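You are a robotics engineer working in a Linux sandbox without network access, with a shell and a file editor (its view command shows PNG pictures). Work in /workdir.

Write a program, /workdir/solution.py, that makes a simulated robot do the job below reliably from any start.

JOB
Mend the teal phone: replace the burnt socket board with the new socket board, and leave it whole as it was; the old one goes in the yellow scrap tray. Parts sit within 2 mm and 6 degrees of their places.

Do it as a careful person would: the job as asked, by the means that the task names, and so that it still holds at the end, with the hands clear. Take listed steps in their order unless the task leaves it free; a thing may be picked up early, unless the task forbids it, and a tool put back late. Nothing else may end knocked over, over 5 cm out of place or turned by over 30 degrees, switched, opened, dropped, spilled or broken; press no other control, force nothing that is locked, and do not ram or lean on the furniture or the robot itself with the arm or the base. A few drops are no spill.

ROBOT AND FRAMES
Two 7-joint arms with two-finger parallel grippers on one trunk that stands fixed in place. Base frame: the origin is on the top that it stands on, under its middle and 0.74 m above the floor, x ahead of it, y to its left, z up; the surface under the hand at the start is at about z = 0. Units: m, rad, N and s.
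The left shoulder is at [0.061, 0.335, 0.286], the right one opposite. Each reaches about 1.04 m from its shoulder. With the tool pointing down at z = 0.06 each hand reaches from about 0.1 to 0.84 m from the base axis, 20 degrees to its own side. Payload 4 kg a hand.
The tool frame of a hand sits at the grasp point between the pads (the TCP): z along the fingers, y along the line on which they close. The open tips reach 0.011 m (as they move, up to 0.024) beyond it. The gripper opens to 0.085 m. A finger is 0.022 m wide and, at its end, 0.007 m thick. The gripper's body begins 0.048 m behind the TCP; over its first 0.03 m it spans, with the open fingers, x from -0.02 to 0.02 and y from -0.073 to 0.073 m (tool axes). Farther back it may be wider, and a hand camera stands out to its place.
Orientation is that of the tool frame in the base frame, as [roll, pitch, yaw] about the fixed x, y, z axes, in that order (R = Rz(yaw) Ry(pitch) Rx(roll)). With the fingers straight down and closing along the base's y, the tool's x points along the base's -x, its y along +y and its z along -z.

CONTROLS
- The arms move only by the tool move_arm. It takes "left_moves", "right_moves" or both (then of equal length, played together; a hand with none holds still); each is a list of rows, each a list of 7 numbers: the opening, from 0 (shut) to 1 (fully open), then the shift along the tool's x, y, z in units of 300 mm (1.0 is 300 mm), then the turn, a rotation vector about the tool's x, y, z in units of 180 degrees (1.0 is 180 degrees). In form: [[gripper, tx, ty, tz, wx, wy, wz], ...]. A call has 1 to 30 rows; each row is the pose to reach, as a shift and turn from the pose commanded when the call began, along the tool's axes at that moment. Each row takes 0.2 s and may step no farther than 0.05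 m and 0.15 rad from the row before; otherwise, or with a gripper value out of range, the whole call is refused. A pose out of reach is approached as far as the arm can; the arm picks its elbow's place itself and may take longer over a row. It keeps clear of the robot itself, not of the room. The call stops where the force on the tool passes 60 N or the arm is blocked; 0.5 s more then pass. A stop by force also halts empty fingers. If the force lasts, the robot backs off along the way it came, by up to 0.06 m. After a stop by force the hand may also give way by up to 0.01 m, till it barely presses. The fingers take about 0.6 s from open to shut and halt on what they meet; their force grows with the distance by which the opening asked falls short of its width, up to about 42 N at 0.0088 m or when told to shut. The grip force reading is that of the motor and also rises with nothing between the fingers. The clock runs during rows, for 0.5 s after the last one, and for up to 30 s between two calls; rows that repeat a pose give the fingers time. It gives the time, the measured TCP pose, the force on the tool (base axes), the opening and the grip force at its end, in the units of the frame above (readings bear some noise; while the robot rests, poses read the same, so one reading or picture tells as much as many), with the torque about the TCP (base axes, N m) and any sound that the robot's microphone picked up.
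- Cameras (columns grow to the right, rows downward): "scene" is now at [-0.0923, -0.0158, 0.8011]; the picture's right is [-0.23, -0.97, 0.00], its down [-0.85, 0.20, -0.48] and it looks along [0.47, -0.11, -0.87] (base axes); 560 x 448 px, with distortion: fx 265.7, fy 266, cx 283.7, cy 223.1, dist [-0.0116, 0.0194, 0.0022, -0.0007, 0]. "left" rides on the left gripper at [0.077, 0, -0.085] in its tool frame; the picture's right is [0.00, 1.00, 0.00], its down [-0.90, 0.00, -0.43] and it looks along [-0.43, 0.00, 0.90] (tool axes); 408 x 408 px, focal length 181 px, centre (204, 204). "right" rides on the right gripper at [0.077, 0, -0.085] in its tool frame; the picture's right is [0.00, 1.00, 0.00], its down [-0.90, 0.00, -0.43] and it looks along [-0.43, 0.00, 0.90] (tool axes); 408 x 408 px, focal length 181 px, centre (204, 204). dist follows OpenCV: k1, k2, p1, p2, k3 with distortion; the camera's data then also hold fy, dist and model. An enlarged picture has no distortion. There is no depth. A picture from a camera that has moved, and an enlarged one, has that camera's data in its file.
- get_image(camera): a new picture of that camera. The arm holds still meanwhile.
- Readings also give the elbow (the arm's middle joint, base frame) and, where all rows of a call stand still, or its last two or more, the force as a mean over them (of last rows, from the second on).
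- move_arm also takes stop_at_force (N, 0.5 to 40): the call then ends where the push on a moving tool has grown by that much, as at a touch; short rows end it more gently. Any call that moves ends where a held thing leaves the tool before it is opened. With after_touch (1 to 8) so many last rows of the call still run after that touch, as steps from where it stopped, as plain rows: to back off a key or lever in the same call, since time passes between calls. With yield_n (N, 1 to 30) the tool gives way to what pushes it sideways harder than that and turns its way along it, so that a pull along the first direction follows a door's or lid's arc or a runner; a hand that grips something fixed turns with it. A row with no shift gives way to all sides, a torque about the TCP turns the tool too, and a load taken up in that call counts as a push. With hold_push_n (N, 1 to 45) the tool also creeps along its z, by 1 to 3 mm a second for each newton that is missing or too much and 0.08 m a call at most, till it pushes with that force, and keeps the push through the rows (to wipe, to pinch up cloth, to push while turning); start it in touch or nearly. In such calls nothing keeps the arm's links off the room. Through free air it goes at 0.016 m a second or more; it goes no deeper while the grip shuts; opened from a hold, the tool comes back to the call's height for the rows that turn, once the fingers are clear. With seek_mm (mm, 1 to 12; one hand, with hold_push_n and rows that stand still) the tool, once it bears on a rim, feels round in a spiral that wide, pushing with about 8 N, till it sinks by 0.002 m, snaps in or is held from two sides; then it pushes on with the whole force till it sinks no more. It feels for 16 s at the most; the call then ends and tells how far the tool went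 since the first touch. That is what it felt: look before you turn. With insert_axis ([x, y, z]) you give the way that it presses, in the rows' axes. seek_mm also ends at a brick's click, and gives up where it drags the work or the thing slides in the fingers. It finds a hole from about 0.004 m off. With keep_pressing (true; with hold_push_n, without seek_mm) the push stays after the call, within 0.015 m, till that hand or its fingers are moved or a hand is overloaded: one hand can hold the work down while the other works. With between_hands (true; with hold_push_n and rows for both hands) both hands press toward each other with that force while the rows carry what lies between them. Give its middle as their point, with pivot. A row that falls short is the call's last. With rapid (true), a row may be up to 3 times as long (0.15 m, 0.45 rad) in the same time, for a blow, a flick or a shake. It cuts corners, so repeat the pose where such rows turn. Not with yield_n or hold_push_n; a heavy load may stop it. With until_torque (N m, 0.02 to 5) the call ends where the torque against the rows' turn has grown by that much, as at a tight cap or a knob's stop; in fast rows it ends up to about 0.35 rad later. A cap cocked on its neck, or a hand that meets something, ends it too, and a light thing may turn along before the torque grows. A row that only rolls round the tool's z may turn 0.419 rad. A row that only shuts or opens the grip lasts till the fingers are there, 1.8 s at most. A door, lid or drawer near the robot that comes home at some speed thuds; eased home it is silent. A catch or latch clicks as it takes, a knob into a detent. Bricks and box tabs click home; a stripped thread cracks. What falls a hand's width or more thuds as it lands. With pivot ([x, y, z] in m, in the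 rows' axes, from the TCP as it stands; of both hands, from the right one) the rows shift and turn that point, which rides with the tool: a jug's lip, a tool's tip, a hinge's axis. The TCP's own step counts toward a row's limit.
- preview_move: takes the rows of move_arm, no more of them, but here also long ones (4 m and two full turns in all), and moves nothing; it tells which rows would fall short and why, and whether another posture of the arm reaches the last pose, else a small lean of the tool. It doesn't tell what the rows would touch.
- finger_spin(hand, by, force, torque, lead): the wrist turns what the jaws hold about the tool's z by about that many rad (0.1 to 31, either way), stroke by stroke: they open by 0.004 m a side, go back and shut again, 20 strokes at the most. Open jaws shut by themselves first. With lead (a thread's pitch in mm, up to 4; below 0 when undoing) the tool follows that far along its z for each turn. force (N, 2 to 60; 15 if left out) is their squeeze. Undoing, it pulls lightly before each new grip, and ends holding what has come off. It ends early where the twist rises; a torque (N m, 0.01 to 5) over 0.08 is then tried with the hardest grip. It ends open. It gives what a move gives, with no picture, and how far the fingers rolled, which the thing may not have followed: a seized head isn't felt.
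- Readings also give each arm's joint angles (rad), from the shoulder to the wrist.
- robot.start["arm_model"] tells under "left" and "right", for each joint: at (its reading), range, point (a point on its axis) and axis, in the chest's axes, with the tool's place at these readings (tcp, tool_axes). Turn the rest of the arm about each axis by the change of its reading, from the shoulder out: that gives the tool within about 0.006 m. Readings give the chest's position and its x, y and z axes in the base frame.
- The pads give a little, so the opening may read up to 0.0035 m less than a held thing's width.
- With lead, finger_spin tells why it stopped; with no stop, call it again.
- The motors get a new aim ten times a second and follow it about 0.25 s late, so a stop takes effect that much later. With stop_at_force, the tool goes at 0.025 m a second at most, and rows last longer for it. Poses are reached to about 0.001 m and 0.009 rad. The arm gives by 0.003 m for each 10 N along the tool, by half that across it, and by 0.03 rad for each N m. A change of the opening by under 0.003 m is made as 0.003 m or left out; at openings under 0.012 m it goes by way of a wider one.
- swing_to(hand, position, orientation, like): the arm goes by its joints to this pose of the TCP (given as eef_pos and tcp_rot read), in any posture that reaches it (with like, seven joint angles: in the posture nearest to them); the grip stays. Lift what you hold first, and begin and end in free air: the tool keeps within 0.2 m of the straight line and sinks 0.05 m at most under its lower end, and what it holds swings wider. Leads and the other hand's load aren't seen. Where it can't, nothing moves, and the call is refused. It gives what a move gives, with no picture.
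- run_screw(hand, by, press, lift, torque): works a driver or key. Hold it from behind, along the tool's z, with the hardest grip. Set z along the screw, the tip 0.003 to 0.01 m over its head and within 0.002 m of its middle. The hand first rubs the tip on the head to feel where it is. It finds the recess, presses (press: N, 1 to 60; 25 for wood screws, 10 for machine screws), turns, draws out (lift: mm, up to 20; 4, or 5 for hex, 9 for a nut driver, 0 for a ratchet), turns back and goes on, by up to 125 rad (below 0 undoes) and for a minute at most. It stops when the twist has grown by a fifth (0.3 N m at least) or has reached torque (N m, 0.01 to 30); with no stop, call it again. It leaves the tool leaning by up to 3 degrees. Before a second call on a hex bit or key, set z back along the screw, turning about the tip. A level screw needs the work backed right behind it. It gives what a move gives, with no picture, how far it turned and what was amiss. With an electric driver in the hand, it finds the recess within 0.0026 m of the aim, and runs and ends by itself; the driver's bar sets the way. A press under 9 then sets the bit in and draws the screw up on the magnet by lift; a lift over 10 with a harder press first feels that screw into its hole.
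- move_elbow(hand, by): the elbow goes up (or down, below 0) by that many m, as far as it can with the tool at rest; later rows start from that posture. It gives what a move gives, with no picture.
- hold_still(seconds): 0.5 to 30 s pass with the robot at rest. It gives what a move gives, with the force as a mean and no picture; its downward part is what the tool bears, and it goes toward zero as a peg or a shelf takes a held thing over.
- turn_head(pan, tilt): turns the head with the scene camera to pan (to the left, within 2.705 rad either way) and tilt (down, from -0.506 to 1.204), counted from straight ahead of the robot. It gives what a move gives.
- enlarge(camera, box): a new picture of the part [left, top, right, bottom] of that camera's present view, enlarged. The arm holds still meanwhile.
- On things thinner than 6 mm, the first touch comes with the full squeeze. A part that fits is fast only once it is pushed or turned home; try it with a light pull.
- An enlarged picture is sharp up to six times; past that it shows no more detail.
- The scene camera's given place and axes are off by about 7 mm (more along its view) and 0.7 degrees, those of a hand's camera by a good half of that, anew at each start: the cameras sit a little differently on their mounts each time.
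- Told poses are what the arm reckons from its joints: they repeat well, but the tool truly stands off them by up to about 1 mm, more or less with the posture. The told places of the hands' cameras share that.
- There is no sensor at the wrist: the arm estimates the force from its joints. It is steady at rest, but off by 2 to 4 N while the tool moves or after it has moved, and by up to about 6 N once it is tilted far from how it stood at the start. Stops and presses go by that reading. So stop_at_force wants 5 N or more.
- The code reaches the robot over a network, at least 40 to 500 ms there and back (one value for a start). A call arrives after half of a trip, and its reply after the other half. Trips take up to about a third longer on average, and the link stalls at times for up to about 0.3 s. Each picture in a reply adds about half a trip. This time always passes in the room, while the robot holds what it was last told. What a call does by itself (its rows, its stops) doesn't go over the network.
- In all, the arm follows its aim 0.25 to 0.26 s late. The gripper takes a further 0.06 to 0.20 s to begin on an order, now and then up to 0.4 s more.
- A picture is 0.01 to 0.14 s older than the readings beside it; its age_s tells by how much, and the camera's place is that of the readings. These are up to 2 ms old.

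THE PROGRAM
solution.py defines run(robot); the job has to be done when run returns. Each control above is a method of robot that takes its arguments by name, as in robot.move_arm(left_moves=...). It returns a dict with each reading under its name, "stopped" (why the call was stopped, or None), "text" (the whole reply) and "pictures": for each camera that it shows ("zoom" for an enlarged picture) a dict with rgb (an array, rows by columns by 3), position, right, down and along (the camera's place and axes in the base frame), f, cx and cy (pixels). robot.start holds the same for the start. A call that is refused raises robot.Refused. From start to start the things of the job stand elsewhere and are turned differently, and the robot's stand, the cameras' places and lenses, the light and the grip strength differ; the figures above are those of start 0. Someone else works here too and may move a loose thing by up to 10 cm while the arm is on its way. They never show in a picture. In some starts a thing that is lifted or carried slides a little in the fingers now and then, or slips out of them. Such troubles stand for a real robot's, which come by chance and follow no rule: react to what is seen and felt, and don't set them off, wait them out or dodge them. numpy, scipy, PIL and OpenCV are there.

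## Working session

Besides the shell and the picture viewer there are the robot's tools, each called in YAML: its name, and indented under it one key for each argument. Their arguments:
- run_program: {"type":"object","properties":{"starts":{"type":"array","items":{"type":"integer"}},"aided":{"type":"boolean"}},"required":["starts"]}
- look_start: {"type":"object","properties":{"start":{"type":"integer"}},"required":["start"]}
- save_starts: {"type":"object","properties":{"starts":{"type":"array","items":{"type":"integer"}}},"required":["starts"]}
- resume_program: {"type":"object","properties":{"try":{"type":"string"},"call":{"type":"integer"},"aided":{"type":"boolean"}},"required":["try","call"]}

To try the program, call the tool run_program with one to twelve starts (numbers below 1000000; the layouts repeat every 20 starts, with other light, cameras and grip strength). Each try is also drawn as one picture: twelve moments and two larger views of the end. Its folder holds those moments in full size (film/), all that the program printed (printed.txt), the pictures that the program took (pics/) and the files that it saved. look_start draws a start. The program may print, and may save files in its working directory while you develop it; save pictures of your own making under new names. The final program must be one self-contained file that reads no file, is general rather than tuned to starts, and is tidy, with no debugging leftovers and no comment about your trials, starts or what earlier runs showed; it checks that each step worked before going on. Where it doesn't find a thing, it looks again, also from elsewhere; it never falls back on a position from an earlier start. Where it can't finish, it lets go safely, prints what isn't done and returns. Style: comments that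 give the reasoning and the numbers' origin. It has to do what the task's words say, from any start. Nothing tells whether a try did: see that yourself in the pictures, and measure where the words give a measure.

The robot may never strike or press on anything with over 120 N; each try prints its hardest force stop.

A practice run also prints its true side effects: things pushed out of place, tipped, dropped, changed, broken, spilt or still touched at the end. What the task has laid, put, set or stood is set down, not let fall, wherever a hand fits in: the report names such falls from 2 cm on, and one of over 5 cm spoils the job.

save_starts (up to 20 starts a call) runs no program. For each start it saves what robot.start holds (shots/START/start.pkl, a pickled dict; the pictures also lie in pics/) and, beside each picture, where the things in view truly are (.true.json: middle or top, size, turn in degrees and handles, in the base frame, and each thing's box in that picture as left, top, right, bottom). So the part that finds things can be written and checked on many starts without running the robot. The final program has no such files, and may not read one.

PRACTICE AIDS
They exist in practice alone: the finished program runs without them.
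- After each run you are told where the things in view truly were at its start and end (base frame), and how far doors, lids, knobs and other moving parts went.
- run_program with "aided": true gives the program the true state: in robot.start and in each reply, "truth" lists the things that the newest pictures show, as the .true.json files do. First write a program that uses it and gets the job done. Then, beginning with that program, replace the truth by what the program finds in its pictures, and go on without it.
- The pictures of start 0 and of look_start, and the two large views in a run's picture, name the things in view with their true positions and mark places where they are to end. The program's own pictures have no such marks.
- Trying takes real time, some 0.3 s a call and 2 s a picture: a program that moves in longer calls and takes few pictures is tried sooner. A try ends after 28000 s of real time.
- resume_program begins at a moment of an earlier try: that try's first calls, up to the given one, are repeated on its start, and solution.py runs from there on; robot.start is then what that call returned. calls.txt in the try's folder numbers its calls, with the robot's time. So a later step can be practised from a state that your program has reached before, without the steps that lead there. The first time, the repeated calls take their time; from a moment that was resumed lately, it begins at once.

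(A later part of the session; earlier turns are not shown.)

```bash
                    or part is self.new and tips < self.phone[2, 3] - BODY_RIM + 0.8 * MM):
                hand.let_go()
                return
        raise Setback(f"the {part.name} doesn't go into its seat")

    def press_home(self, part):
        """Presses with the shut fingertips, since in the grip the part would slide first."""
        hand = self.hand
        if self.spot(part, part.pose) is None or not self.in_seat(part, 1.5 * MM, 2.6 * MM, 4 * DEG):
            raise Setback(f"the {part.name} doesn't lie in its seat")
        touch = self.phone @ part.seat @ part.thumb
        self.travel(at_height(touch, EMPTY_HEIGHT))
        hand.fingers(0.0)
        hand.move(raised(touch, 4 * MM), 0.01, stop_at_force=10)
        # The arm gives by 3 mm for 10 N; such catches take 45 N at the most.
        for depth in (3, 5.5, 8, 10.5, 13):
            hand.move(raised(touch, -depth * MM), 1.5 * MM)
            if "snap" in hand.heard:
                hand.move(raised(touch, 10 * MM), 0.005)
                return
        hand.move(raised(touch, 10 * MM), 0.005)
        raise Setback(f"the {part.name} didn't snap home")

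    def fit_in(self, part):
        self.insert(part)
        if part.thumb is not None:
            self.press_home(part)
        part.fitted = True

    def withdraw(self):
        """Frees the hand without dropping anything, and lifts it clear."""
        hand = self.hand
        try:
            if hand.held:
                self.park(hand.held)
        except Setback:
            pass
        if hand.held:
            part, hand.held = hand.held, None
            hand.lower(0.02, 2 * MM, 6)
            part.pose = levelled(hand.at @ hand.hold)
        if hand.at[2, 3] < CARRY_HEIGHT - 5 * MM:
            hand.fingers(min(max(hand.opening, hand.width + 6 * MM), FULL_OPENING))
        hand.shift((0, 0, max(EMPTY_HEIGHT - hand.at[2, 3], 0)), 0.01)

    def bring(self, part, put, is_there):
        """Takes the part from wherever it is and puts it away, till it is seen to be there."""
        wipes = 0
        for _ in range(20):
            try:
                if part is self.burnt and self.tray.pose is None:
                    self.find_tray()
                view = self.find(part)
                if is_there(part):
                    return
                self.settle(part, view)
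                if wipes < 5 and self.lay_right(part):
                    wipes += 1
                    continue
                wipes = 0
                if part.face is not part.faces[0] and put == self.fit_in:
                    raise Stuck(f"the {part.name} lies upside down")
                self.pick(part)
                put(part)
            except Setback as setback:
                print(f"Trying again: {setback}.")
                self.withdraw()
        raise Stuck(f"the {part.name} couldn't be brought to its place")


def run(robot):
    job = Job(robot)
    steps = [("get the arms ready", job.get_ready),
             ("map the bench", job.map_bench),
             ("measure the hand camera", job.calibrate),
             ("find the phone", job.find_phone),
             ("take the back off", lambda: job.bring(job.back, job.park, job.on_mat)),
             ("take the loudspeaker out", lambda: job.bring(job.speaker, job.park, job.on_mat)),
             ("put the burnt board in the tray", lambda: job.bring(job.burnt, job.scrap, job.in_tray)),
             ("set the new board on its pins", lambda: job.bring(job.new, job.fit_in, job.is_home)),
             ("snap the loudspeaker in", lambda: job.bring(job.speaker, job.fit_in, job.is_home)),
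             ("snap the back on", lambda: job.bring(job.back, job.fit_in, job.is_home))]
    try:
        while steps:
            steps[0][1]()
            steps.pop(0)
        print("The phone is mended.")
    except (Setback, Stuck, robot.Refused) as trouble:
        print(f"Stopped: {trouble}. Not done: {'; '.join(name for name, _ in steps)}.")
        job.withdraw()
    job.hand.shift((0, 0, max(0.18 - job.hand.at[2, 3], 0)))
'''
open('dev/sol.py','w').write(s)
h=open('dev/hook.py').read()
h=h.replace("part.grip @ self.hold","part.grip @ self.hand.hold")
h=h.replace("""    _log('    fit', _who(), 'q%.2f' % q""","""    if 'recognise' not in _who(): _log('    fit', _who(), 'q%.2f' % q""")
h=h.replace("_run = run\n","""_recognise = Job.recognise
def recognise(self, part, near):
    T = _recognise(self, part, near); _log('    RECOG', part.name, part.faces.index(part.face), None if T is None else _six(T)); return T
Job.recognise = recognise
_wipe = Job.wipe
def wipe(self, part, start, way, floor=0.0):
    _log('!!!! WIPE', part.name, _six(part.pose), 'start', np.array(start) / MM, 'way', way / MM, floor); _wipe(self, part, start, way, floor)
Job.wipe = wipe
_init = Job.__init__
_JOBS = []
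def __init__(self, robot):
    _init(self, robot); _JOBS.append(self)
Job.__init__ = __init__
_run = run
""")
h=h.replace("finally: _pk.dump(_PICS, open('views.pkl', 'wb'))","finally: _dump()\ndef _dump():\n    _pk.dump(_PICS, open('views.pkl', 'wb')); j = _JOBS[0]\n    _pk.dump(dict(correction=j.correction, gain=j.gain, mount=j.mount, phone=j.phone, mat=j.mat and vars(j.mat)), open('state.pkl', 'wb'))")
open('dev/hook.py','w').write(h)
E
export PYTHONPATH=dev:$PYTHONPATH; cat > dev/o1.py <<'E'
# offline: recognise on the dropped parts (low views) and parking spots
from lv import *
import time
class R: start=pickle.load(open('shots/0/start.pkl','rb'))
for s in (6,8,10,12,14,18):
    V=load(f'021_start{s}')
    for n,name,t in pickle.load(open(f'runs/021_start{s}/truths.pkl','rb')):
        j=Job(R); j.phone=V[n].p['phone']; j.travel=lambda *a:None; j.look=lambda b:V[n]; j.box_around=lambda *a:None
        part={p.name:p for p in (j.back,j.speaker,j.burnt,j.new)}[name]
        c=np.array(t['centre']); t0=time.time()
        T=j.recognise(part,flat(c[0]+0.01,c[1]-0.01,0.003))
        if T is None: print(s,n,name,'NONE',t['tilt']); continue
        part.pose=T
        m=carry(T,(0,0,-part.size[2]/2))
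        print(s,n,name,'face',part.faces.index(part.face),'err',(m-c)/MM,'tilt %.0f/%d'%(tilt_of(T)/DEG,t['tilt']),'yaw err %.0f'%(wrap(yaw_of(T)-np.radians(t['yaw']+90),np.pi)/DEG),'holder',j.on_holder(part),'%.1fs'%(time.time()-t0))
E
python3 dev/o1.py
```

```text
6 33 phone back face 0 err [ 0.44 -1.02  0.88] tilt 7/7 yaw err 0 holder True 1.1s
6 47 loudspeaker face 0 err [1.08 0.31 0.71] tilt 3/4 yaw err 0 holder True 1.8s
6 81 burnt board face 1 err [ 1.21  0.74 -1.22] tilt 12/166 yaw err -1 holder True 1.6s
6 99 new board face 0 err [ 0.59 -0.91  0.33] tilt 19/18 yaw err -1 holder True 1.1s
8 33 phone back face 0 err [-0.29 -0.23 -0.04] tilt 8/8 yaw err 0 holder True 1.0s
8 47 loudspeaker face 1 err [-0.1  -0.16 -1.02] tilt 1/180 yaw err 0 holder False 1.6s
8 61 burnt board face 1 err [ 0.31  0.7  -1.18] tilt 14/166 yaw err 0 holder True 1.7s
8 79 new board face 0 err [-0.94  0.16  0.41] tilt 19/16 yaw err -1 holder True 1.2s
10 33 phone back face 0 err [-0.16 -0.26 -0.07] tilt 36/36 yaw err 0 holder True 1.0s
10 103 new board face 0 err [ 0.54 -1.13 -1.73] tilt 15/15 yaw err 0 holder True 1.1s
12 33 phone back face 0 err [ 0.37  0.18 -0.53] tilt 36/36 yaw err -0 holder True 1.0s
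12 101 new board face 0 err [ 0.81  0.59 -0.61] tilt 0/0 yaw err 0 holder True 1.1s
14 33 phone back face 0 err [ 0.3  -0.46  0.23] tilt 9/10 yaw err 0 holder True 1.0s
14 47 loudspeaker face 0 err [ 0.53 -0.33 -0.34] tilt 10/10 yaw err 0 holder True 1.7s
14 61 burnt board face 0 err [0.02 0.24 0.87] tilt 0/0 yaw err -0 holder True 1.7s
14 75 burnt board face 1 err [-0.51  0.58 -2.27] tilt 5/0 yaw err 1 holder False 1.7s
14 98 new board face 0 err [ 0.8   0.89 -0.86] tilt 1/0 yaw err -0 holder False 1.2s
14 112 new board face 1 err [ 0.85  0.42 -2.08] tilt 20/160 yaw err 1 holder True 1.2s
18 33 phone back face 0 err [-0.17 -0.92 -0.89] tilt 5/4 yaw err 0 holder True 1.0s
18 47 loudspeaker face 0 err [ 0.25 -0.42 -1.27] tilt 1/1 yaw err -0 holder True 1.8s
18 60 loudspeaker face 1 err [-0.67  1.97  4.39] tilt 4/17 yaw err -6 holder True 1.7s
18 74 burnt board NONE 17
```

```bash
cd /workdir && wc -l dev/sol.py && sed -n 1,330p dev/sol.py
```

```text
1172 dev/sol.py
"""Replaces the burnt socket board of the teal phone.

The right arm does the work, in the order of the leaflet: back off, loudspeaker
out, burnt board into the tray, new board onto its two pins, loudspeaker in,
back on. Every thing is found by laying a model of its edges on pictures of the
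hand camera, whose mounting is first measured on the gripper's own fingers.

A part's frame has its origin in the middle of its top face, z up and x along
the phone, from the socket end to the camera end. The phone's frame is that of
its seated back. Sizes of parts were measured on top views of them.
"""
import copy
import itertools

import cv2
import numpy as np
from scipy.spatial.transform import Rotation

MM = 0.001
DEG = np.pi / 180


class Setback(Exception):
    """A step went wrong, and may be tried again."""


class Stuck(Exception):
    """The job can't go on."""


# ---------------------------------------------------------------- poses

def pose(position=(0, 0, 0), turn=(0, 0, 0)):
    """4 x 4 pose from a position and a rotation vector."""
    T = np.eye(4)
    T[:3, :3] = Rotation.from_rotvec(turn).as_matrix()
    T[:3, 3] = position
    return T


def flat(x, y, z, yaw=0.0):
    return pose((x, y, z), (0, 0, yaw))


def raised(T, by):
    return flat(0, 0, by) @ T


def at_height(T, z):
    return raised(T, z - T[2, 3])


def inverse(T):
    return np.linalg.inv(T)


def carry(T, points):
    return np.asarray(points, float) @ T[:3, :3].T + T[:3, 3]


def turn_of(T):
    return Rotation.from_matrix(T[:3, :3]).as_rotvec()


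def yaw_of(T):
    """Taken from y, which a part shares with the tool that grips it."""
    return np.arctan2(-T[0, 1], T[1, 1])


def tilt_of(T):
    return np.arccos(min(abs(T[2, 2]), 1.0))


def levelled(T):
    return flat(*T[:3, 3], yaw_of(T))


def wrap(angle, period=2 * np.pi):
    return (angle + period / 2) % period - period / 2


def within(A, B, distance, angle):
    D = inverse(A) @ B
    return np.linalg.norm(D[:3, 3]) < distance and np.linalg.norm(turn_of(D)) < angle


# From a level frame to the tool's: fingers down, the camera on the -x side.
DOWN = pose(turn=(0, np.pi, 0))


# ---------------------------------------------------------------- edge models

class Shape:
    """Edge samples of a rigid thing, in its own frame.

    Each sample has a point, the way along the edge, the way out of the surface
    that it bounds, colour weights under which the inside is about 1 brighter
    than the outside, and the height of the wall under it.
    """

    def __init__(self, rows):
        self.rows = np.asarray(rows, float)
        self.point, self.along, self.out, self.colour = (
            self.rows[:, i:i + 3] for i in (0, 3, 6, 9))
        self.wall = self.rows[:, 12]

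    def __add__(self, other):
        return joined([self, other])

    def moved(self, T):
        R = T[:3, :3].T
        return Shape(np.c_[carry(T, self.point), self.along @ R, self.out @ R,
                           self.colour, self.wall])

    def and_mirrored(self):
        return self + self.moved(np.diag([1.0, -1.0, 1.0, 1.0]))


def joined(shapes):
    return Shape(np.vstack([shape.rows for shape in shapes]))


def line(a, b, out, colour, wall=0.0, step=1.0):
    """A straight edge from a to b; lengths in mm."""
    a, b = np.array(a, float), np.array(b, float)
    length = np.linalg.norm(b - a)
    n = max(1, round(length / step))
    return Shape([[*(a + (b - a) * (k + 0.5) / n) * MM, *(b - a) / length, *out,
                   *colour, wall * MM] for k in range(n)])


def rectangle(x, y, z, colour, corner=1.0, wall=0.0, step=1.0):
    """The sides of a level rectangle, short of its rounded corners; in mm."""
    (x0, x1), (y0, y1), c = x, y, corner
    return joined(line(a, b, out, colour, wall, step) for a, b, out in [
        ((x0, y0 + c, z), (x0, y1 - c, z), (-1, 0, 0)),
        ((x1, y0 + c, z), (x1, y1 - c, z), (1, 0, 0)),
        ((x0 + c, y0, z), (x1 - c, y0, z), (0, -1, 0)),
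        ((x0 + c, y1, z), (x1 - c, y1, z), (0, 1, 0))])


def disc(x, y, z, radius, colour):
    angles = np.arange(12) * np.pi / 6
    return Shape([[(x + radius * c) * MM, (y + radius * s) * MM, z * MM,
                   -s, c, 0, c, s, 0, *colour, 0]
                  for c, s in zip(np.cos(angles), np.sin(angles))])


# Pictures are balanced so that the green mat has this colour, whatever the light.
MAT = np.array([80.0, 125.0, 105.0])
# Colour weights, divided by the usual step in grey levels at such an edge.
GREY = np.ones(3) / 3
TEAL = np.array([-1, 0, 1]) / 35
RED = np.array([1, -1, 0]) / 80
BLUE = np.array([-0.7, -0.3, 1]) / 45
BROWN = np.array([1, 0, -1]) / 20
YELLOW = np.array([1, 0, -1]) / 80
NOT_MAT = np.array([0.7, -1, 0]) / 35

# The outline and the camera window, which tells the ends apart.
BACK = (rectangle((-62, 62), (-29, 29), 0, TEAL, corner=10, wall=8, step=2.5)
        + rectangle((33.4, 57.5), (7.5, 22.5), 0, -TEAL, corner=4))
# Black on black, so only its eleven slits and two bright patches count.
SPEAKER = (joined(rectangle((-12.7, -4.7), (y - 0.65, y + 0.65), 0.45, GREY / 25,
                            corner=0.5, step=2.3) for y in range(-15, 16, 3))
           + rectangle((4.25, 10.45), (-17.6, -8.4), 0.45, GREY / 50)
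           + rectangle((1.8, 12.9), (0, 18.15), 0.45, GREY / 50, corner=2))
# The long edges of the blue card, its metal end blocks and its socket.
NEW_BOARD = joined([
    line((-6.8, 6, -2), (-6.8, 18, -2), (-1, 0, 0), BLUE, wall=1),
    line((6.55, 6, -2), (6.55, 13, -2), (1, 0, 0), BLUE),
    line((-4.5, 13.9, 0), (5, 13.9, 0), (0, 1, 0), BLUE, step=0.7),
    line((-6, 4.55, 0), (0, 4.55, 0), (0, 1, 0), -BLUE),
    line((0.7, 0, 0), (0.7, 3.5, 0), (1, 0, 0), GREY / 60)]).and_mirrored()
# The long edges of the brown card and its tarnished end blocks.
BURNT_BOARD = joined([
    line((-6.7, 6, -2), (-6.7, 18, -2), (-1, 0, 0), BROWN, wall=1),
    line((6.55, 6, -2), (6.55, 13, -2), (1, 0, 0), BROWN),
    line((-4.5, 14, 0), (5, 14, 0), (0, -1, 0), GREY / 18),
    line((5.5, 15, 0), (5.5, 19, 0), (1, 0, 0), BROWN),
    line((-4.5, 20, 0), (4.5, 20, 0), (0, 1, 0), BROWN)]).and_mirrored()
# A part that has fallen may show its underside; its frame is then on that face.
SPEAKER_UNDERSIDE = joined([
    line((-15, 0, 0), (-15, 21, 0), (-1, 0, 0), NOT_MAT, wall=6),
    line((-14, 23, 0), (-1, 23, 0), (0, 1, 0), NOT_MAT, wall=6),
    line((2, 23, -4.3), (14, 23, -4.3), (0, 1, 0), NOT_MAT, wall=1.7),
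    line((15, 0, -4.3), (15, 21, -4.3), (1, 0, 0), NOT_MAT, wall=1.7)]).and_mirrored()
NEW_UNDERSIDE = rectangle((-6.7, 6.7), (-20, 20), 0, BLUE, wall=1)
BURNT_UNDERSIDE = rectangle((-6.7, 6.7), (-20, 20), 0, BROWN, wall=1)
BOARD_ON_YELLOW = rectangle((-6.7, 6.3), (-20, 20), -1, -1.5 * YELLOW, wall=2)
TRAY = rectangle((-45, 45), (-55, 55), 0, YELLOW, corner=10, wall=22, step=3)
# The holder's red pad and screws, and the battery's white label.
OPEN_PHONE = (rectangle((-73.9, -62.6), (-16.8, 16.8), -8.3, RED, corner=2)
              + joined([disc(-74.4, 40, -25, 3.6, GREY / 50),
                        line((-23.7, 0, -2), (-23.7, 20, -2), (-1, 0, 0), GREY / 70),
                        line((-22, 21, -2), (9, 21, -2), (0, 1, 0), GREY / 70)]).and_mirrored())


def tip_reach(opening):
    """How far the fingertips stand out past the TCP: they swing on 57.5 mm links."""
    return np.sqrt(0.0575 ** 2 - (opening / 2 - 0.0055) ** 2) - 0.0333


def finger_pads(opening):
    """The pads' outline as the hand camera sees it, in the tool's frame.

    A pad is 22 x 37.4 x 6.6 mm, with corners of 5 mm radius at its tip.
    """
    y, z = opening / 2 / MM + 0.1, tip_reach(opening) / MM
    return joined([
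        line((10.3, y + 1, z - 2.4), (10.3, y + 6, z - 2.4), (0, 0, 1), NOT_MAT, step=0.4),
        line((6, y, z), (-6, y, z), (0, 0, 1), NOT_MAT),
        line((-11, y, z - 6), (-11, y, z - 36), (-1, 0, 0), NOT_MAT, step=1.5),
        line((-11, y + 0.5, z - 37.4), (-11, y + 3, z - 37.4), (-1, 0, 0), NOT_MAT, step=0.25),
        line((11, y + 6.55, z - 5), (11, y + 6.55, z - 8), (0, 1, 0), NOT_MAT, step=0.5),
    ]).and_mirrored()


# ---------------------------------------------------------------- seeing

def told_camera(picture):
    T = np.eye(4)
    T[:3] = np.c_[picture["right"], picture["down"], picture["along"], picture["position"]]
    return T


def sample(image, pixels):
    return cv2.remap(image, pixels.astype(np.float32), None, cv2.INTER_LINEAR)


def fill(image, pixels, value):
    """Paints the convex hull of these pixels."""
    return cv2.fillConvexPoly(image, cv2.convexHull(np.round(pixels).astype(np.int32)), value)


class View:
    """A colour-balanced picture with the pose of the camera that took it."""

    def __init__(self, picture, camera, gain):
        balanced = picture["rgb"].astype(np.float32) * np.float32(gain)
        self.rgb = cv2.GaussianBlur(balanced, (0, 0), 0.7)
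        self.camera = camera
        self.f = picture["f"]
        # OpenCV counts from the middle of the first pixel, the camera from its corner.
        self.centre = np.array([picture["cx"], picture["cy"]]) - 0.5
        self.clear = np.ones(self.rgb.shape[:2], np.float32)

    def project(self, points):
        local = carry(inverse(self.camera), points)
        return self.centre + self.f * local[..., :2] / np.maximum(local[..., 2:], 0.01)

    def without(self, corners):
        """This view, with what lies behind the convex body with these corners as unseen."""
        view = copy.copy(self)
        view.clear = fill(self.clear.copy(), self.project(corners), 0)
        return view

    def from_above(self, image, corner, size, z, cell):
        """A top view of the image for things at height z: rows along x, columns along y."""
        lens = np.array([[self.f, 0, self.centre[0]], [0, self.f, self.centre[1]], [0, 0, 1]])
        plane = np.array([[0, cell, corner[0]], [cell, 0, corner[1]], [0, 0, z], [0, 0, 1]])
        return cv2.warpPerspective(image, lens @ inverse(self.camera)[:3] @ plane,
                                   (int(size[1]), int(size[0])),
                                   flags=cv2.INTER_LINEAR | cv2.WARP_INVERSE_MAP)

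    def edges(self, shape, T, reach):
        """Looks across each edge sample of the shape at T, reach metres to either side.

        Gives the samples' points, pixels and outward normals in the picture, the
        offset in pixels and the height of the best colour step (NaN where it
        is unseen), and the pixels to a metre.
        """
        # A wall that faces the camera has the colour of the top, so its foot is the edge.
        eye = carry(inverse(T), self.camera[:3, 3])
        points = shape.point.copy()
        points[:, 2] -= shape.wall * (((eye - points) * shape.out).sum(1) > 0)
        world, R = carry(T, points), T[:3, :3].T
        pixels = self.project(world)
        along = self.project(world + shape.along @ R * MM) - pixels
        normal = along[:, ::-1] * [1, -1] / np.linalg.norm(along, axis=1, keepdims=True)
        out = self.project(world + shape.out @ R * MM) - pixels
        normal *= np.sign((normal * out).sum(1, keepdims=True))
        scale = self.f / max(carry(inverse(self.camera), world)[:, 2].mean(), 0.01)

        n = int(np.ceil(reach * scale)) + 1
        offsets = np.arange(-n - 2, n + 3)
        across = pixels[:, None] + offsets[None, :, None] * normal[:, None]
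        level = (sample(self.rgb, across) * shape.colour[:, None]).sum(2)
        slope, step = level[:, 1:-3] - level[:, 3:-1], level[:, :-4] - level[:, 4:]
        peak = (slope[:, 1:-1] >= slope[:, :-2]) & (slope[:, 1:-1] >= slope[:, 2:])
        merit = np.minimum(step[:, 1:-1], 1.0) * peak * (1 - 0.5 * (offsets[3:-3] / n) ** 2)
        row, best = np.arange(len(points)), merit.argmax(1) + 1
        a, b, c = (slope[row, best + k] for k in (-1, 0, 1))
        offset = best - n + np.clip(0.5 * (c - a) / np.maximum(2 * b - a - c, 1e-6), -0.5, 0.5)
        height = np.where(merit.max(1) > 0, step[row, best], 0.0)
        seen = sample(self.clear, pixels[:, None] + [[[-3], [3]]] * normal[:, None]).min(1) > 0.99
        return points, pixels, normal, offset, np.where(seen, height, np.nan), scale


def fit(pairs, start, spread, reaches=(2.0, 1.2, 0.8, 0.6)):
    """The pose near start that lays the shapes on the edges in their views.

    pairs holds (view, shape). spread tells how far start may be off along and
    about its axes, in mm and degrees; reaches, in mm, how far each round looks.
    Also gives the share of the samples in sight that then lie on an edge.
    """
    prior = np.diag(1 / np.square(np.multiply(spread, [MM] * 3 + [DEG] * 3)))
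    x = np.zeros(6)
    for reach in np.multiply(reaches, MM):
        T = start @ pose(x[:3], x[3:])
        nudged = [start @ pose(d[:3], d[3:]) for d in x + np.eye(6) * 1e-5]
        slopes, gaps, heights = [], [], []
        for view, shape in pairs:
            points, pixels, normal, offset, height, scale = view.edges(shape, T, reach)
            slopes.append(np.stack([((view.project(carry(N, points)) - pixels) * normal).sum(1)
                                    for N in nudged], 1) / (1e-5 * scale))
            gaps.append(offset / scale)
            heights.append(height)
        J, gap, height = np.vstack(slopes), np.concatenate(gaps), np.concatenate(heights)
        strength = np.clip(np.nan_to_num(height) * 2 - 0.3, 0, 1)
        move = np.zeros(6)
        for cut in np.maximum(np.array([2, 1, 0.7, 0.5, 0.5]) * reach, 0.4 * MM):
            # Tukey's weights. A sample is good to 0.1 mm, but neighbours err alike.
            weight = strength * np.clip(1 - ((gap - J @ move) / cut) ** 2, 0, 1) ** 2
            weighted = J.T * weight / (0.4 * MM) ** 2
            move = np.linalg.solve(weighted @ J + prior, weighted @ gap - prior @ x)
        x += move
    on_edge = (abs(gap - J @ move) < max(0.35 * MM, 0.8 / scale)) & (strength > 0.2)
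    share = on_edge.sum() / max(np.isfinite(height).sum(), 0.5 * len(gap))
    return start @ pose(x[:3], x[3:]), share
```

```bash
cd /workdir && sed -n 330,700p dev/sol.py
```

```text
    return start @ pose(x[:3], x[3:]), share


def search(view, shape, middle, half, yaws, cell, allowed=None):
    """The level pose, up to half from middle in x and y, that meets the most edges.

    Gives a score from 0 to 1 with it. allowed(x, y) may rule places out.
    """
    thinned = Shape(shape.rows[::max(1, len(shape.rows) // 80)])
    rim = int(np.linalg.norm(thinned.point[:, :2], axis=1).max() / cell) + 2
    nx, ny = np.ceil(2 * np.broadcast_to(half, 2) / cell).astype(int)
    corner = np.asarray(middle[:2]) - half - rim * cell
    size = nx + 2 * rim, ny + 2 * rim
    x, y = (corner[i] + cell * np.arange(size[i]) for i in (0, 1))
    eye, levels, steps = view.camera[:2, 3], {}, {}
    # An edge is blurred over some three pixels.
    aside = max(1.3 * cell, 1.5 * (view.camera[2, 3] - middle[2]) / view.f)

    def step_map(colour, height, wall, way):
        """The colour step at each place, for one of 16 ways out of the shape."""
        if colour not in levels:
            levels[colour] = np.where(view.clear > 0, view.rgb @ np.float32(colour) + 1000, 0)
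        out = np.array([np.cos(way * np.pi / 8), np.sin(way * np.pi / 8)])

        def step_at(z):
            inside, outside = (view.from_above(levels[colour], corner + side * aside * out,
                                               size, z, cell) for side in (-1, 1))
            return np.clip(inside - outside, -1, 1) * (np.minimum(inside, outside) > 990)

        step = step_at(height)
        if wall:
            facing = (eye[0] - x)[:, None] * out[0] + (eye[1] - y) * out[1] > 0
            step = np.where(facing, step_at(height - wall), step)
        return (100 * step).astype(np.int8)

    mask = 1 if allowed is None else allowed(x[rim:rim + nx, None], y[None, rim:rim + ny])
    best = -1.0, None
    for yaw in yaws:
        turned = thinned.moved(flat(0, 0, middle[2], yaw))
        total = np.zeros((nx, ny), np.int16)
        for point, out, colour, wall in zip(turned.point, turned.out, turned.colour, turned.wall):
            key = tuple(colour), point[2], wall, round(np.arctan2(out[1], out[0]) * 8 / np.pi) % 16
            if key not in steps:
                steps[key] = step_map(*key)
            i, j = rim + np.round(point[:2] / cell).astype(int)
            total += steps[key][i:i + nx, j:j + ny]
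        total *= mask
        i, j = np.unravel_index(total.argmax(), total.shape)
        score = total[i, j] / (100 * len(thinned.rows))
        if score > best[0]:
            best = score, flat(x[rim + i], y[rim + j], middle[2], yaw)
    return best


# ---------------------------------------------------------------- the bench

SHOULDER = np.array([0.061, -0.335])
# With the fingers straight down, the arm can't fold closer than this to its shoulder.
TOO_CLOSE = 0.255
# The stretch of the bench that the hand camera overlooks: its middle and half its size.
BENCH, BENCH_HALF = np.array([0.27, -0.07]), np.array([0.23, 0.38])


def in_reach(tool):
    """The tool's pose, leant if need be so that the wrist, 0.31 m up it, stays off the shoulder.

    It leans about the closing line, so the pads stay flat on a part, and a
    rounded corner of the tips (6 mm aside, 16 mm past the TCP) takes their place.
    """
    for lean in sorted(np.arange(-30, 31, 3) * DEG, key=abs):
        corner = pose((-6 * MM * np.sign(lean), 0, 16 * MM))
        leant = tool @ pose((0, 0, 16 * MM), (0, lean, 0)) @ inverse(corner)
        if np.linalg.norm(carry(leant, (0, 0, -0.31))[:2] - SHOULDER) > TOO_CLOSE:
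            return leant
    return tool


def block(x, y, z=(0, 0)):
    """The corners of a box that spans these ranges, given in mm."""
    return np.array(list(itertools.product(x, y, z))) * MM


def overlap(a, b):
    """Whether two convex bodies with these corners overlap as seen from above."""
    a, b = (cv2.convexHull(np.float32(corners[:, :2] / MM)) for corners in (a, b))
    return cv2.intersectConvexConvex(a, b)[0] > 0


# In the phone's frame: the holder's plate, and the phone between the holder's jaws.
PLATE, CRADLE = block((-86, 86), (-50, 50), (-35, -27)), block((-77, 77), (-29, 29), (-35, -2))
# The gripper's body and its camera, in a level frame at the TCP. They clear the
# things of this job, but not the taller ones on the bench.
GRIPPER = [block((-30, 30), (-75, 75)), block((-100, 0), (-30, 30))]


class Mat:
    """A map of the bare green mat, from a picture taken high above it."""

    CELL = 2 * MM

    def __init__(self, view):
        self.corner = BENCH - BENCH_HALF
        size = np.round(2 * BENCH_HALF / self.CELL)
        colour = cv2.blur(view.from_above(view.rgb, self.corner, size, 0.0, self.CELL), (2, 2)) / MAT
        # Shade changes the mat's brightness, but its hue by less than a tenth.
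        light = colour.mean(2)
        bare = (np.ptp(colour, axis=2) < 0.14 * light) & (light > 0.45) & (light < 1.6)
        self.covered = 1 - cv2.medianBlur(bare.astype(np.uint8), 5)
        # Whatever covers the mat counts as tall till it is known to be low.
        self.tall = self.covered.copy()
        # Things up to 0.14 m wide stand on the mat; the leaflet, which shows
        # pictures of the same things, is wider and stays outside.
        disk = cv2.getStructuringElement(cv2.MORPH_ELLIPSE, (71, 71))
        padded = np.pad(1 - self.covered, 40)
        self.extent = cv2.morphologyEx(padded, cv2.MORPH_CLOSE, disk)[40:-40, 40:-40] > 0

    def spans(self, x, y):
        return self.extent[tuple(np.clip(np.round((v - low) / self.CELL).astype(int), 0, n - 1)
                                 for v, low, n in zip((x, y), self.corner, self.extent.shape))]

    def paint(self, image, corners, value):
        fill(image, ((corners[:, :2] - self.corner) / self.CELL)[:, ::-1], value)

    def in_the_way(self, image, bodies, yaw):
        """The places at which one of the bodies, turned by yaw, meets the image's marks."""
        n = int(max(np.linalg.norm(body[:, :2], axis=1).max() for body in bodies) / self.CELL) + 1
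        stencil = np.zeros((2 * n + 1, 2 * n + 1), np.uint8)
        for body in bodies:
            fill(stencil, n + carry(flat(0, 0, 0, yaw), body)[:, 1::-1] / self.CELL, 1)
        return cv2.dilate(image, stencil, borderValue=1)

    def free_spot(self, bodies, yaws, near, room, taken=()):
        """A level pose close to near with bare mat under the bodies, or None.

        The gripper has space there, and room metres to spare if they are to be had.
        """
        covered = self.covered.copy()
        for corners in taken:
            self.paint(covered, corners, 1)
        x, y = self.corner[:, None, None] + self.CELL * np.indices(covered.shape)
        reachable = np.hypot(x - SHOULDER[0], y - SHOULDER[1]) > TOO_CLOSE + 0.01
        best = -1.0, None
        for yaw in yaws:
            blocked = self.in_the_way(covered, bodies, yaw) | self.in_the_way(self.tall, GRIPPER, yaw)
            spare = cv2.distanceTransform(1 - blocked, cv2.DIST_L2, 3) * self.CELL
            # A millimetre to spare is worth 20 mm of way, or 15 degrees of turn.
            merit = np.minimum(spare, room) - 0.05 * np.hypot(x - near[0], y - near[1]) - 0.004 * abs(yaw)
            merit[(blocked > 0) | ~reachable] = -1
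            cell = np.unravel_index(merit.argmax(), merit.shape)
            if merit[cell] > best[0]:
                best = merit[cell], flat(x[cell], y[cell], 0, yaw)
        return best[1]


class Thing:
    """Something to be found by its shape; size is in mm along its x, y and z.

    faces holds the shapes that it may show, the usual one first.
    """

    def __init__(self, name, faces, size):
        self.name, self.faces, self.face = name, faces, faces[0]
        self.size = np.multiply(size, MM)
        self.radius = np.hypot(*self.size[:2]) / 2
        self.pose = None

    def corners(self, T, margin=0.0):
        x, y = self.size[:2] / 2 + margin
        return carry(T, list(itertools.product((-x, x), (-y, y), (-self.size[2], 0))))

    def yaws(self, about=0.0, span=np.pi):
        """Steps that move its ends by 2.5 mm, which the search tolerates."""
        n = int(np.ceil(span * self.radius / (2.5 * MM)))
        return about + np.linspace(-span, span, 2 * n + 1)


class Part(Thing):
    """A part of the phone, gripped across its y.

    seat is its x and z in the phone, grip the x at which the fingers take it and
    the depth of their tips under its top, gap the room on either side of it
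    between the open fingers, and thumb the x at which to press it till it snaps;
    all in mm.
    """

    def __init__(self, name, faces, size, seat, grip, gap, thumb=None):
        super().__init__(name, faces, size)
        self.width = self.size[1]
        self.opening = self.width + 2 * gap * MM
        self.seat = flat(seat[0] * MM, 0, seat[1] * MM)
        self.grip = flat(grip[0] * MM, 0, tip_reach(self.width) - grip[1] * MM) @ DOWN
        self.thumb = None if thumb is None else flat(thumb * MM, 0, tip_reach(0)) @ DOWN
        # Whether it has been put into its seat, and pressed home if it snaps.
        self.fitted = False

    def footprint(self, hold):
        """The part and the open fingertips, in a level frame at the TCP."""
        y = self.opening / 2 / MM + 8
        return [self.corners(DOWN @ hold), block((-12, 12), (-y, y))]


# ---------------------------------------------------------------- moving

FULL_OPENING = 0.085


class Hand:
    """One arm: at is where its TCP is, aim where it was last sent.

    held is the part in the fingers, and hold its pose in the tool's frame.
    """

    def __init__(self, robot, side):
        self.robot, self.side = robot, side
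        self.read(robot.start)
        self.aim, self.opening = self.at, FULL_OPENING
        self.held = self.hold = None

    def read(self, reply):
        self.at = pose(reply[self.side + "_eef_pos"],
                       Rotation.from_euler("xyz", reply[self.side + "_tcp_rot"]).as_rotvec())
        self.width = reply[self.side + "_grip_width"]
        self.force = np.array(reply[self.side + "_force"])
        self.heard = " ".join(l for l in reply["text"].splitlines() if l.startswith("heard"))

    def move(self, target, step=0.04, **guard):
        """Goes straight to target, step metres a row; tells whether it ran to the end."""
        way = inverse(self.aim) @ target
        shift, turn = way[:3, 3], turn_of(way)
        # A row may turn by 0.15 rad, and a call may have 30 rows.
        n = max(1, int(np.ceil(max(np.linalg.norm(shift) / step, np.linalg.norm(turn) / 0.12))))
        share = min(1.0, 30 / n)
        rows = [[self.opening / FULL_OPENING, *(shift * k / n / 0.3).tolist(),
                 *(turn * k / n / np.pi).tolist()] for k in range(1, min(n, 30) + 1)]
        reply = self.robot.move_arm(**{self.side + "_moves": rows}, **guard)
        self.read(reply)
        ended = not (reply["stopped"] or "out of reach" in reply["text"])
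        self.aim = self.aim @ pose(shift * share, turn * share) if ended else self.at
        if abs(self.force[2]) < 6:
            # In free air the tool stands off its aim by friction, which is new with each
            # move, and by what the aim was misjudged at a stop; so it is heeded in part.
            off = inverse(self.aim) @ self.at
            self.aim = self.aim @ pose(0.4 * off[:3, 3], 0.4 * turn_of(off))
        # Empty fingers close by the 12 mm that they were told to squeeze.
        if self.held and self.width < self.held.width - 5 * MM:
            part, self.held = self.held, None
            part.pose = at_height(levelled(self.at @ self.hold), part.size[2])
            raise Setback(f"the {part.name} slipped out of the fingers")
        return ended and (share == 1.0 or self.move(target, step, **guard))

    def fingers(self, opening):
        self.opening = opening
        self.move(self.aim)

    def shift(self, by, step=0.04, **guard):
        return self.move(pose(by) @ self.aim, step, **guard)

    def lower(self, z, step, force):
        """Goes down to z, or till it touches; tells how far above z it ends.

        The force reading wanders by a few newtons, so a stop counts as a touch
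        only once the hand gets no farther.
        """
        for _ in range(3):
            before = self.at[2, 3]
            if self.shift((0, 0, z - before), step, stop_at_force=force):
                break
            if self.at[2, 3] < z + 1.5 * MM or self.at[2, 3] > before - 1.0 * MM:
                break
        return self.at[2, 3] - z

    def let_go(self):
        part, self.held = self.held, None
        part.pose = levelled(self.at @ self.hold)
        self.fingers(part.opening)

    def swing(self, target, posture):
        self.read(self.robot.swing_to(
            hand=self.side, position=target[:3, 3].tolist(), like=posture,
            orientation=Rotation.from_matrix(target[:3, :3]).as_euler("xyz").tolist()))
        self.aim = target


# ---------------------------------------------------------------- the job

PHONE_TOP, PARTS_BOARD, TRAY_RIM, TRAY_FLOOR = 0.035, 0.013, 0.022, 0.004
# The rim of the open body lies this far under the phone's top, and stops the fingertips.
BODY_RIM = 5 * MM
# What a loose part may lie on: the mat or tray, the parts board or holder, the phone.
SUPPORTS = np.array([0.001, 0.011, 0.029])
# At this TCP height a carried part clears the phone by 7 mm or more, and has
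# less than 5 cm to fall if it slips.
CARRY_HEIGHT = 0.066
EMPTY_HEIGHT = 0.075
# At this one the fingertips also clear the power bank's parts, which stand 86 mm high.
SAFE_HEIGHT = 0.12
# Places to look from; the first one shows the whole working stretch of the bench.
LOOKOUTS = [(0.29, -0.06), (0.22, 0.0), (0.32, -0.2), (0.3, 0.1)]
LOOKOUT_HEIGHT = 0.27
# Turned by more than this, the hand camera would swing toward the leaflet.
MOST_YAW = 100 * DEG
YAWS = np.arange(-90, 91, 15) * DEG
GOOD_FIT = 0.7


def facing(yaw):
    """This yaw of the tool, or the opposite one if that is the one it can take."""
    return wrap(yaw) if abs(wrap(yaw)) < MOST_YAW else wrap(yaw + np.pi)


class Job:
    def __init__(self, robot):
        self.robot = robot
        self.hand = Hand(robot, "right")
        self.whole = robot.start["pictures"]["right"]
        self.mount = inverse(self.hand.at) @ told_camera(self.whole)
        self.correction, self.gain = np.eye(4), np.ones(3)
        self.mat = self.phone = None
        # The back is taken above the body, which is as wide. The loudspeaker is
        # taken short of the battery, and it and the boards down to the body's rim.
        self.back = Part("phone back", [BACK], (124, 58, 8), (0, 0), (0, 6), 7, thumb=0)
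        self.speaker = Part("loudspeaker", [SPEAKER, SPEAKER_UNDERSIDE], (30, 46, 6),
                            (-42, -2), (1.5, 4), 4, thumb=5)
        self.burnt = Part("burnt board", [BURNT_BOARD, BURNT_UNDERSIDE, BOARD_ON_YELLOW], (14, 40, 3),
                          (-51, -3), (0, 3), 4)
        self.new = Part("new board", [NEW_BOARD, NEW_UNDERSIDE], (14, 40, 3), (-51, -3), (0, 3.4), 4)
        self.tray = Thing("scrap tray", [TRAY], (90, 110, 22))

    def travel(self, target, opening=None):
        """Goes up clear of the phone and across to target; from on high it comes down last."""
        hand = self.hand
        clear = CARRY_HEIGHT if hand.held else EMPTY_HEIGHT
        if hand.at[2, 3] < clear - 2 * MM:
            hand.shift((0, 0, clear - hand.at[2, 3]), 0.01)
        if opening is not None:
            hand.opening = opening
        if target[2, 3] < SAFE_HEIGHT - 0.01 < hand.at[2, 3]:
            hand.move(at_height(target, SAFE_HEIGHT))
            hand.move(target, 0.01, stop_at_force=10)
        else:
            hand.move(target, 0.025 if hand.held else 0.04)
        if not within(hand.at, target, 5 * MM, 3 * DEG):
            raise Setback("the arm didn't get to its place")

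    # ------------------------------------------------------------ looking

    def picture(self, box=None):
        if box is None:
            return self.robot.get_image(camera="right")["pictures"]["right"]
        return self.robot.enlarge(camera="right", box=[int(v) for v in box])["pictures"]["zoom"]

    def box_around(self, point, half):
        """The square of the hand camera's picture that spans half metres around point."""
        size = self.whole["rgb"].shape[0]
        local = carry(inverse(self.hand.at @ self.mount @ self.correction), point)
        scale = self.whole["f"] / local[2]
        # Past six times, an enlargement shows no more.
        reach = round(np.clip(half * scale, size / 12, size / 2))
        u, v = np.clip(np.round(size / 2 + scale * local[:2]), reach, size - reach)
        return u - reach, v - reach, u + reach, v + reach

    def look(self, box=None):
        picture = self.picture(box)
        view = View(picture, told_camera(picture) @ self.correction, self.gain)
        y, z = self.hand.width / 2, tip_reach(self.hand.width)
        section = [(y, z), (y + 0.007, z), (y + 0.03, z - 0.015), (y + 0.04, z - 0.06), (y, z - 0.06)]
        for side in (-1, 1):
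            view = view.without(carry(self.hand.at, [(x, side * a, b) for x in (-0.0115, 0.0115)
                                                     for a, b in section]))
        return view
```

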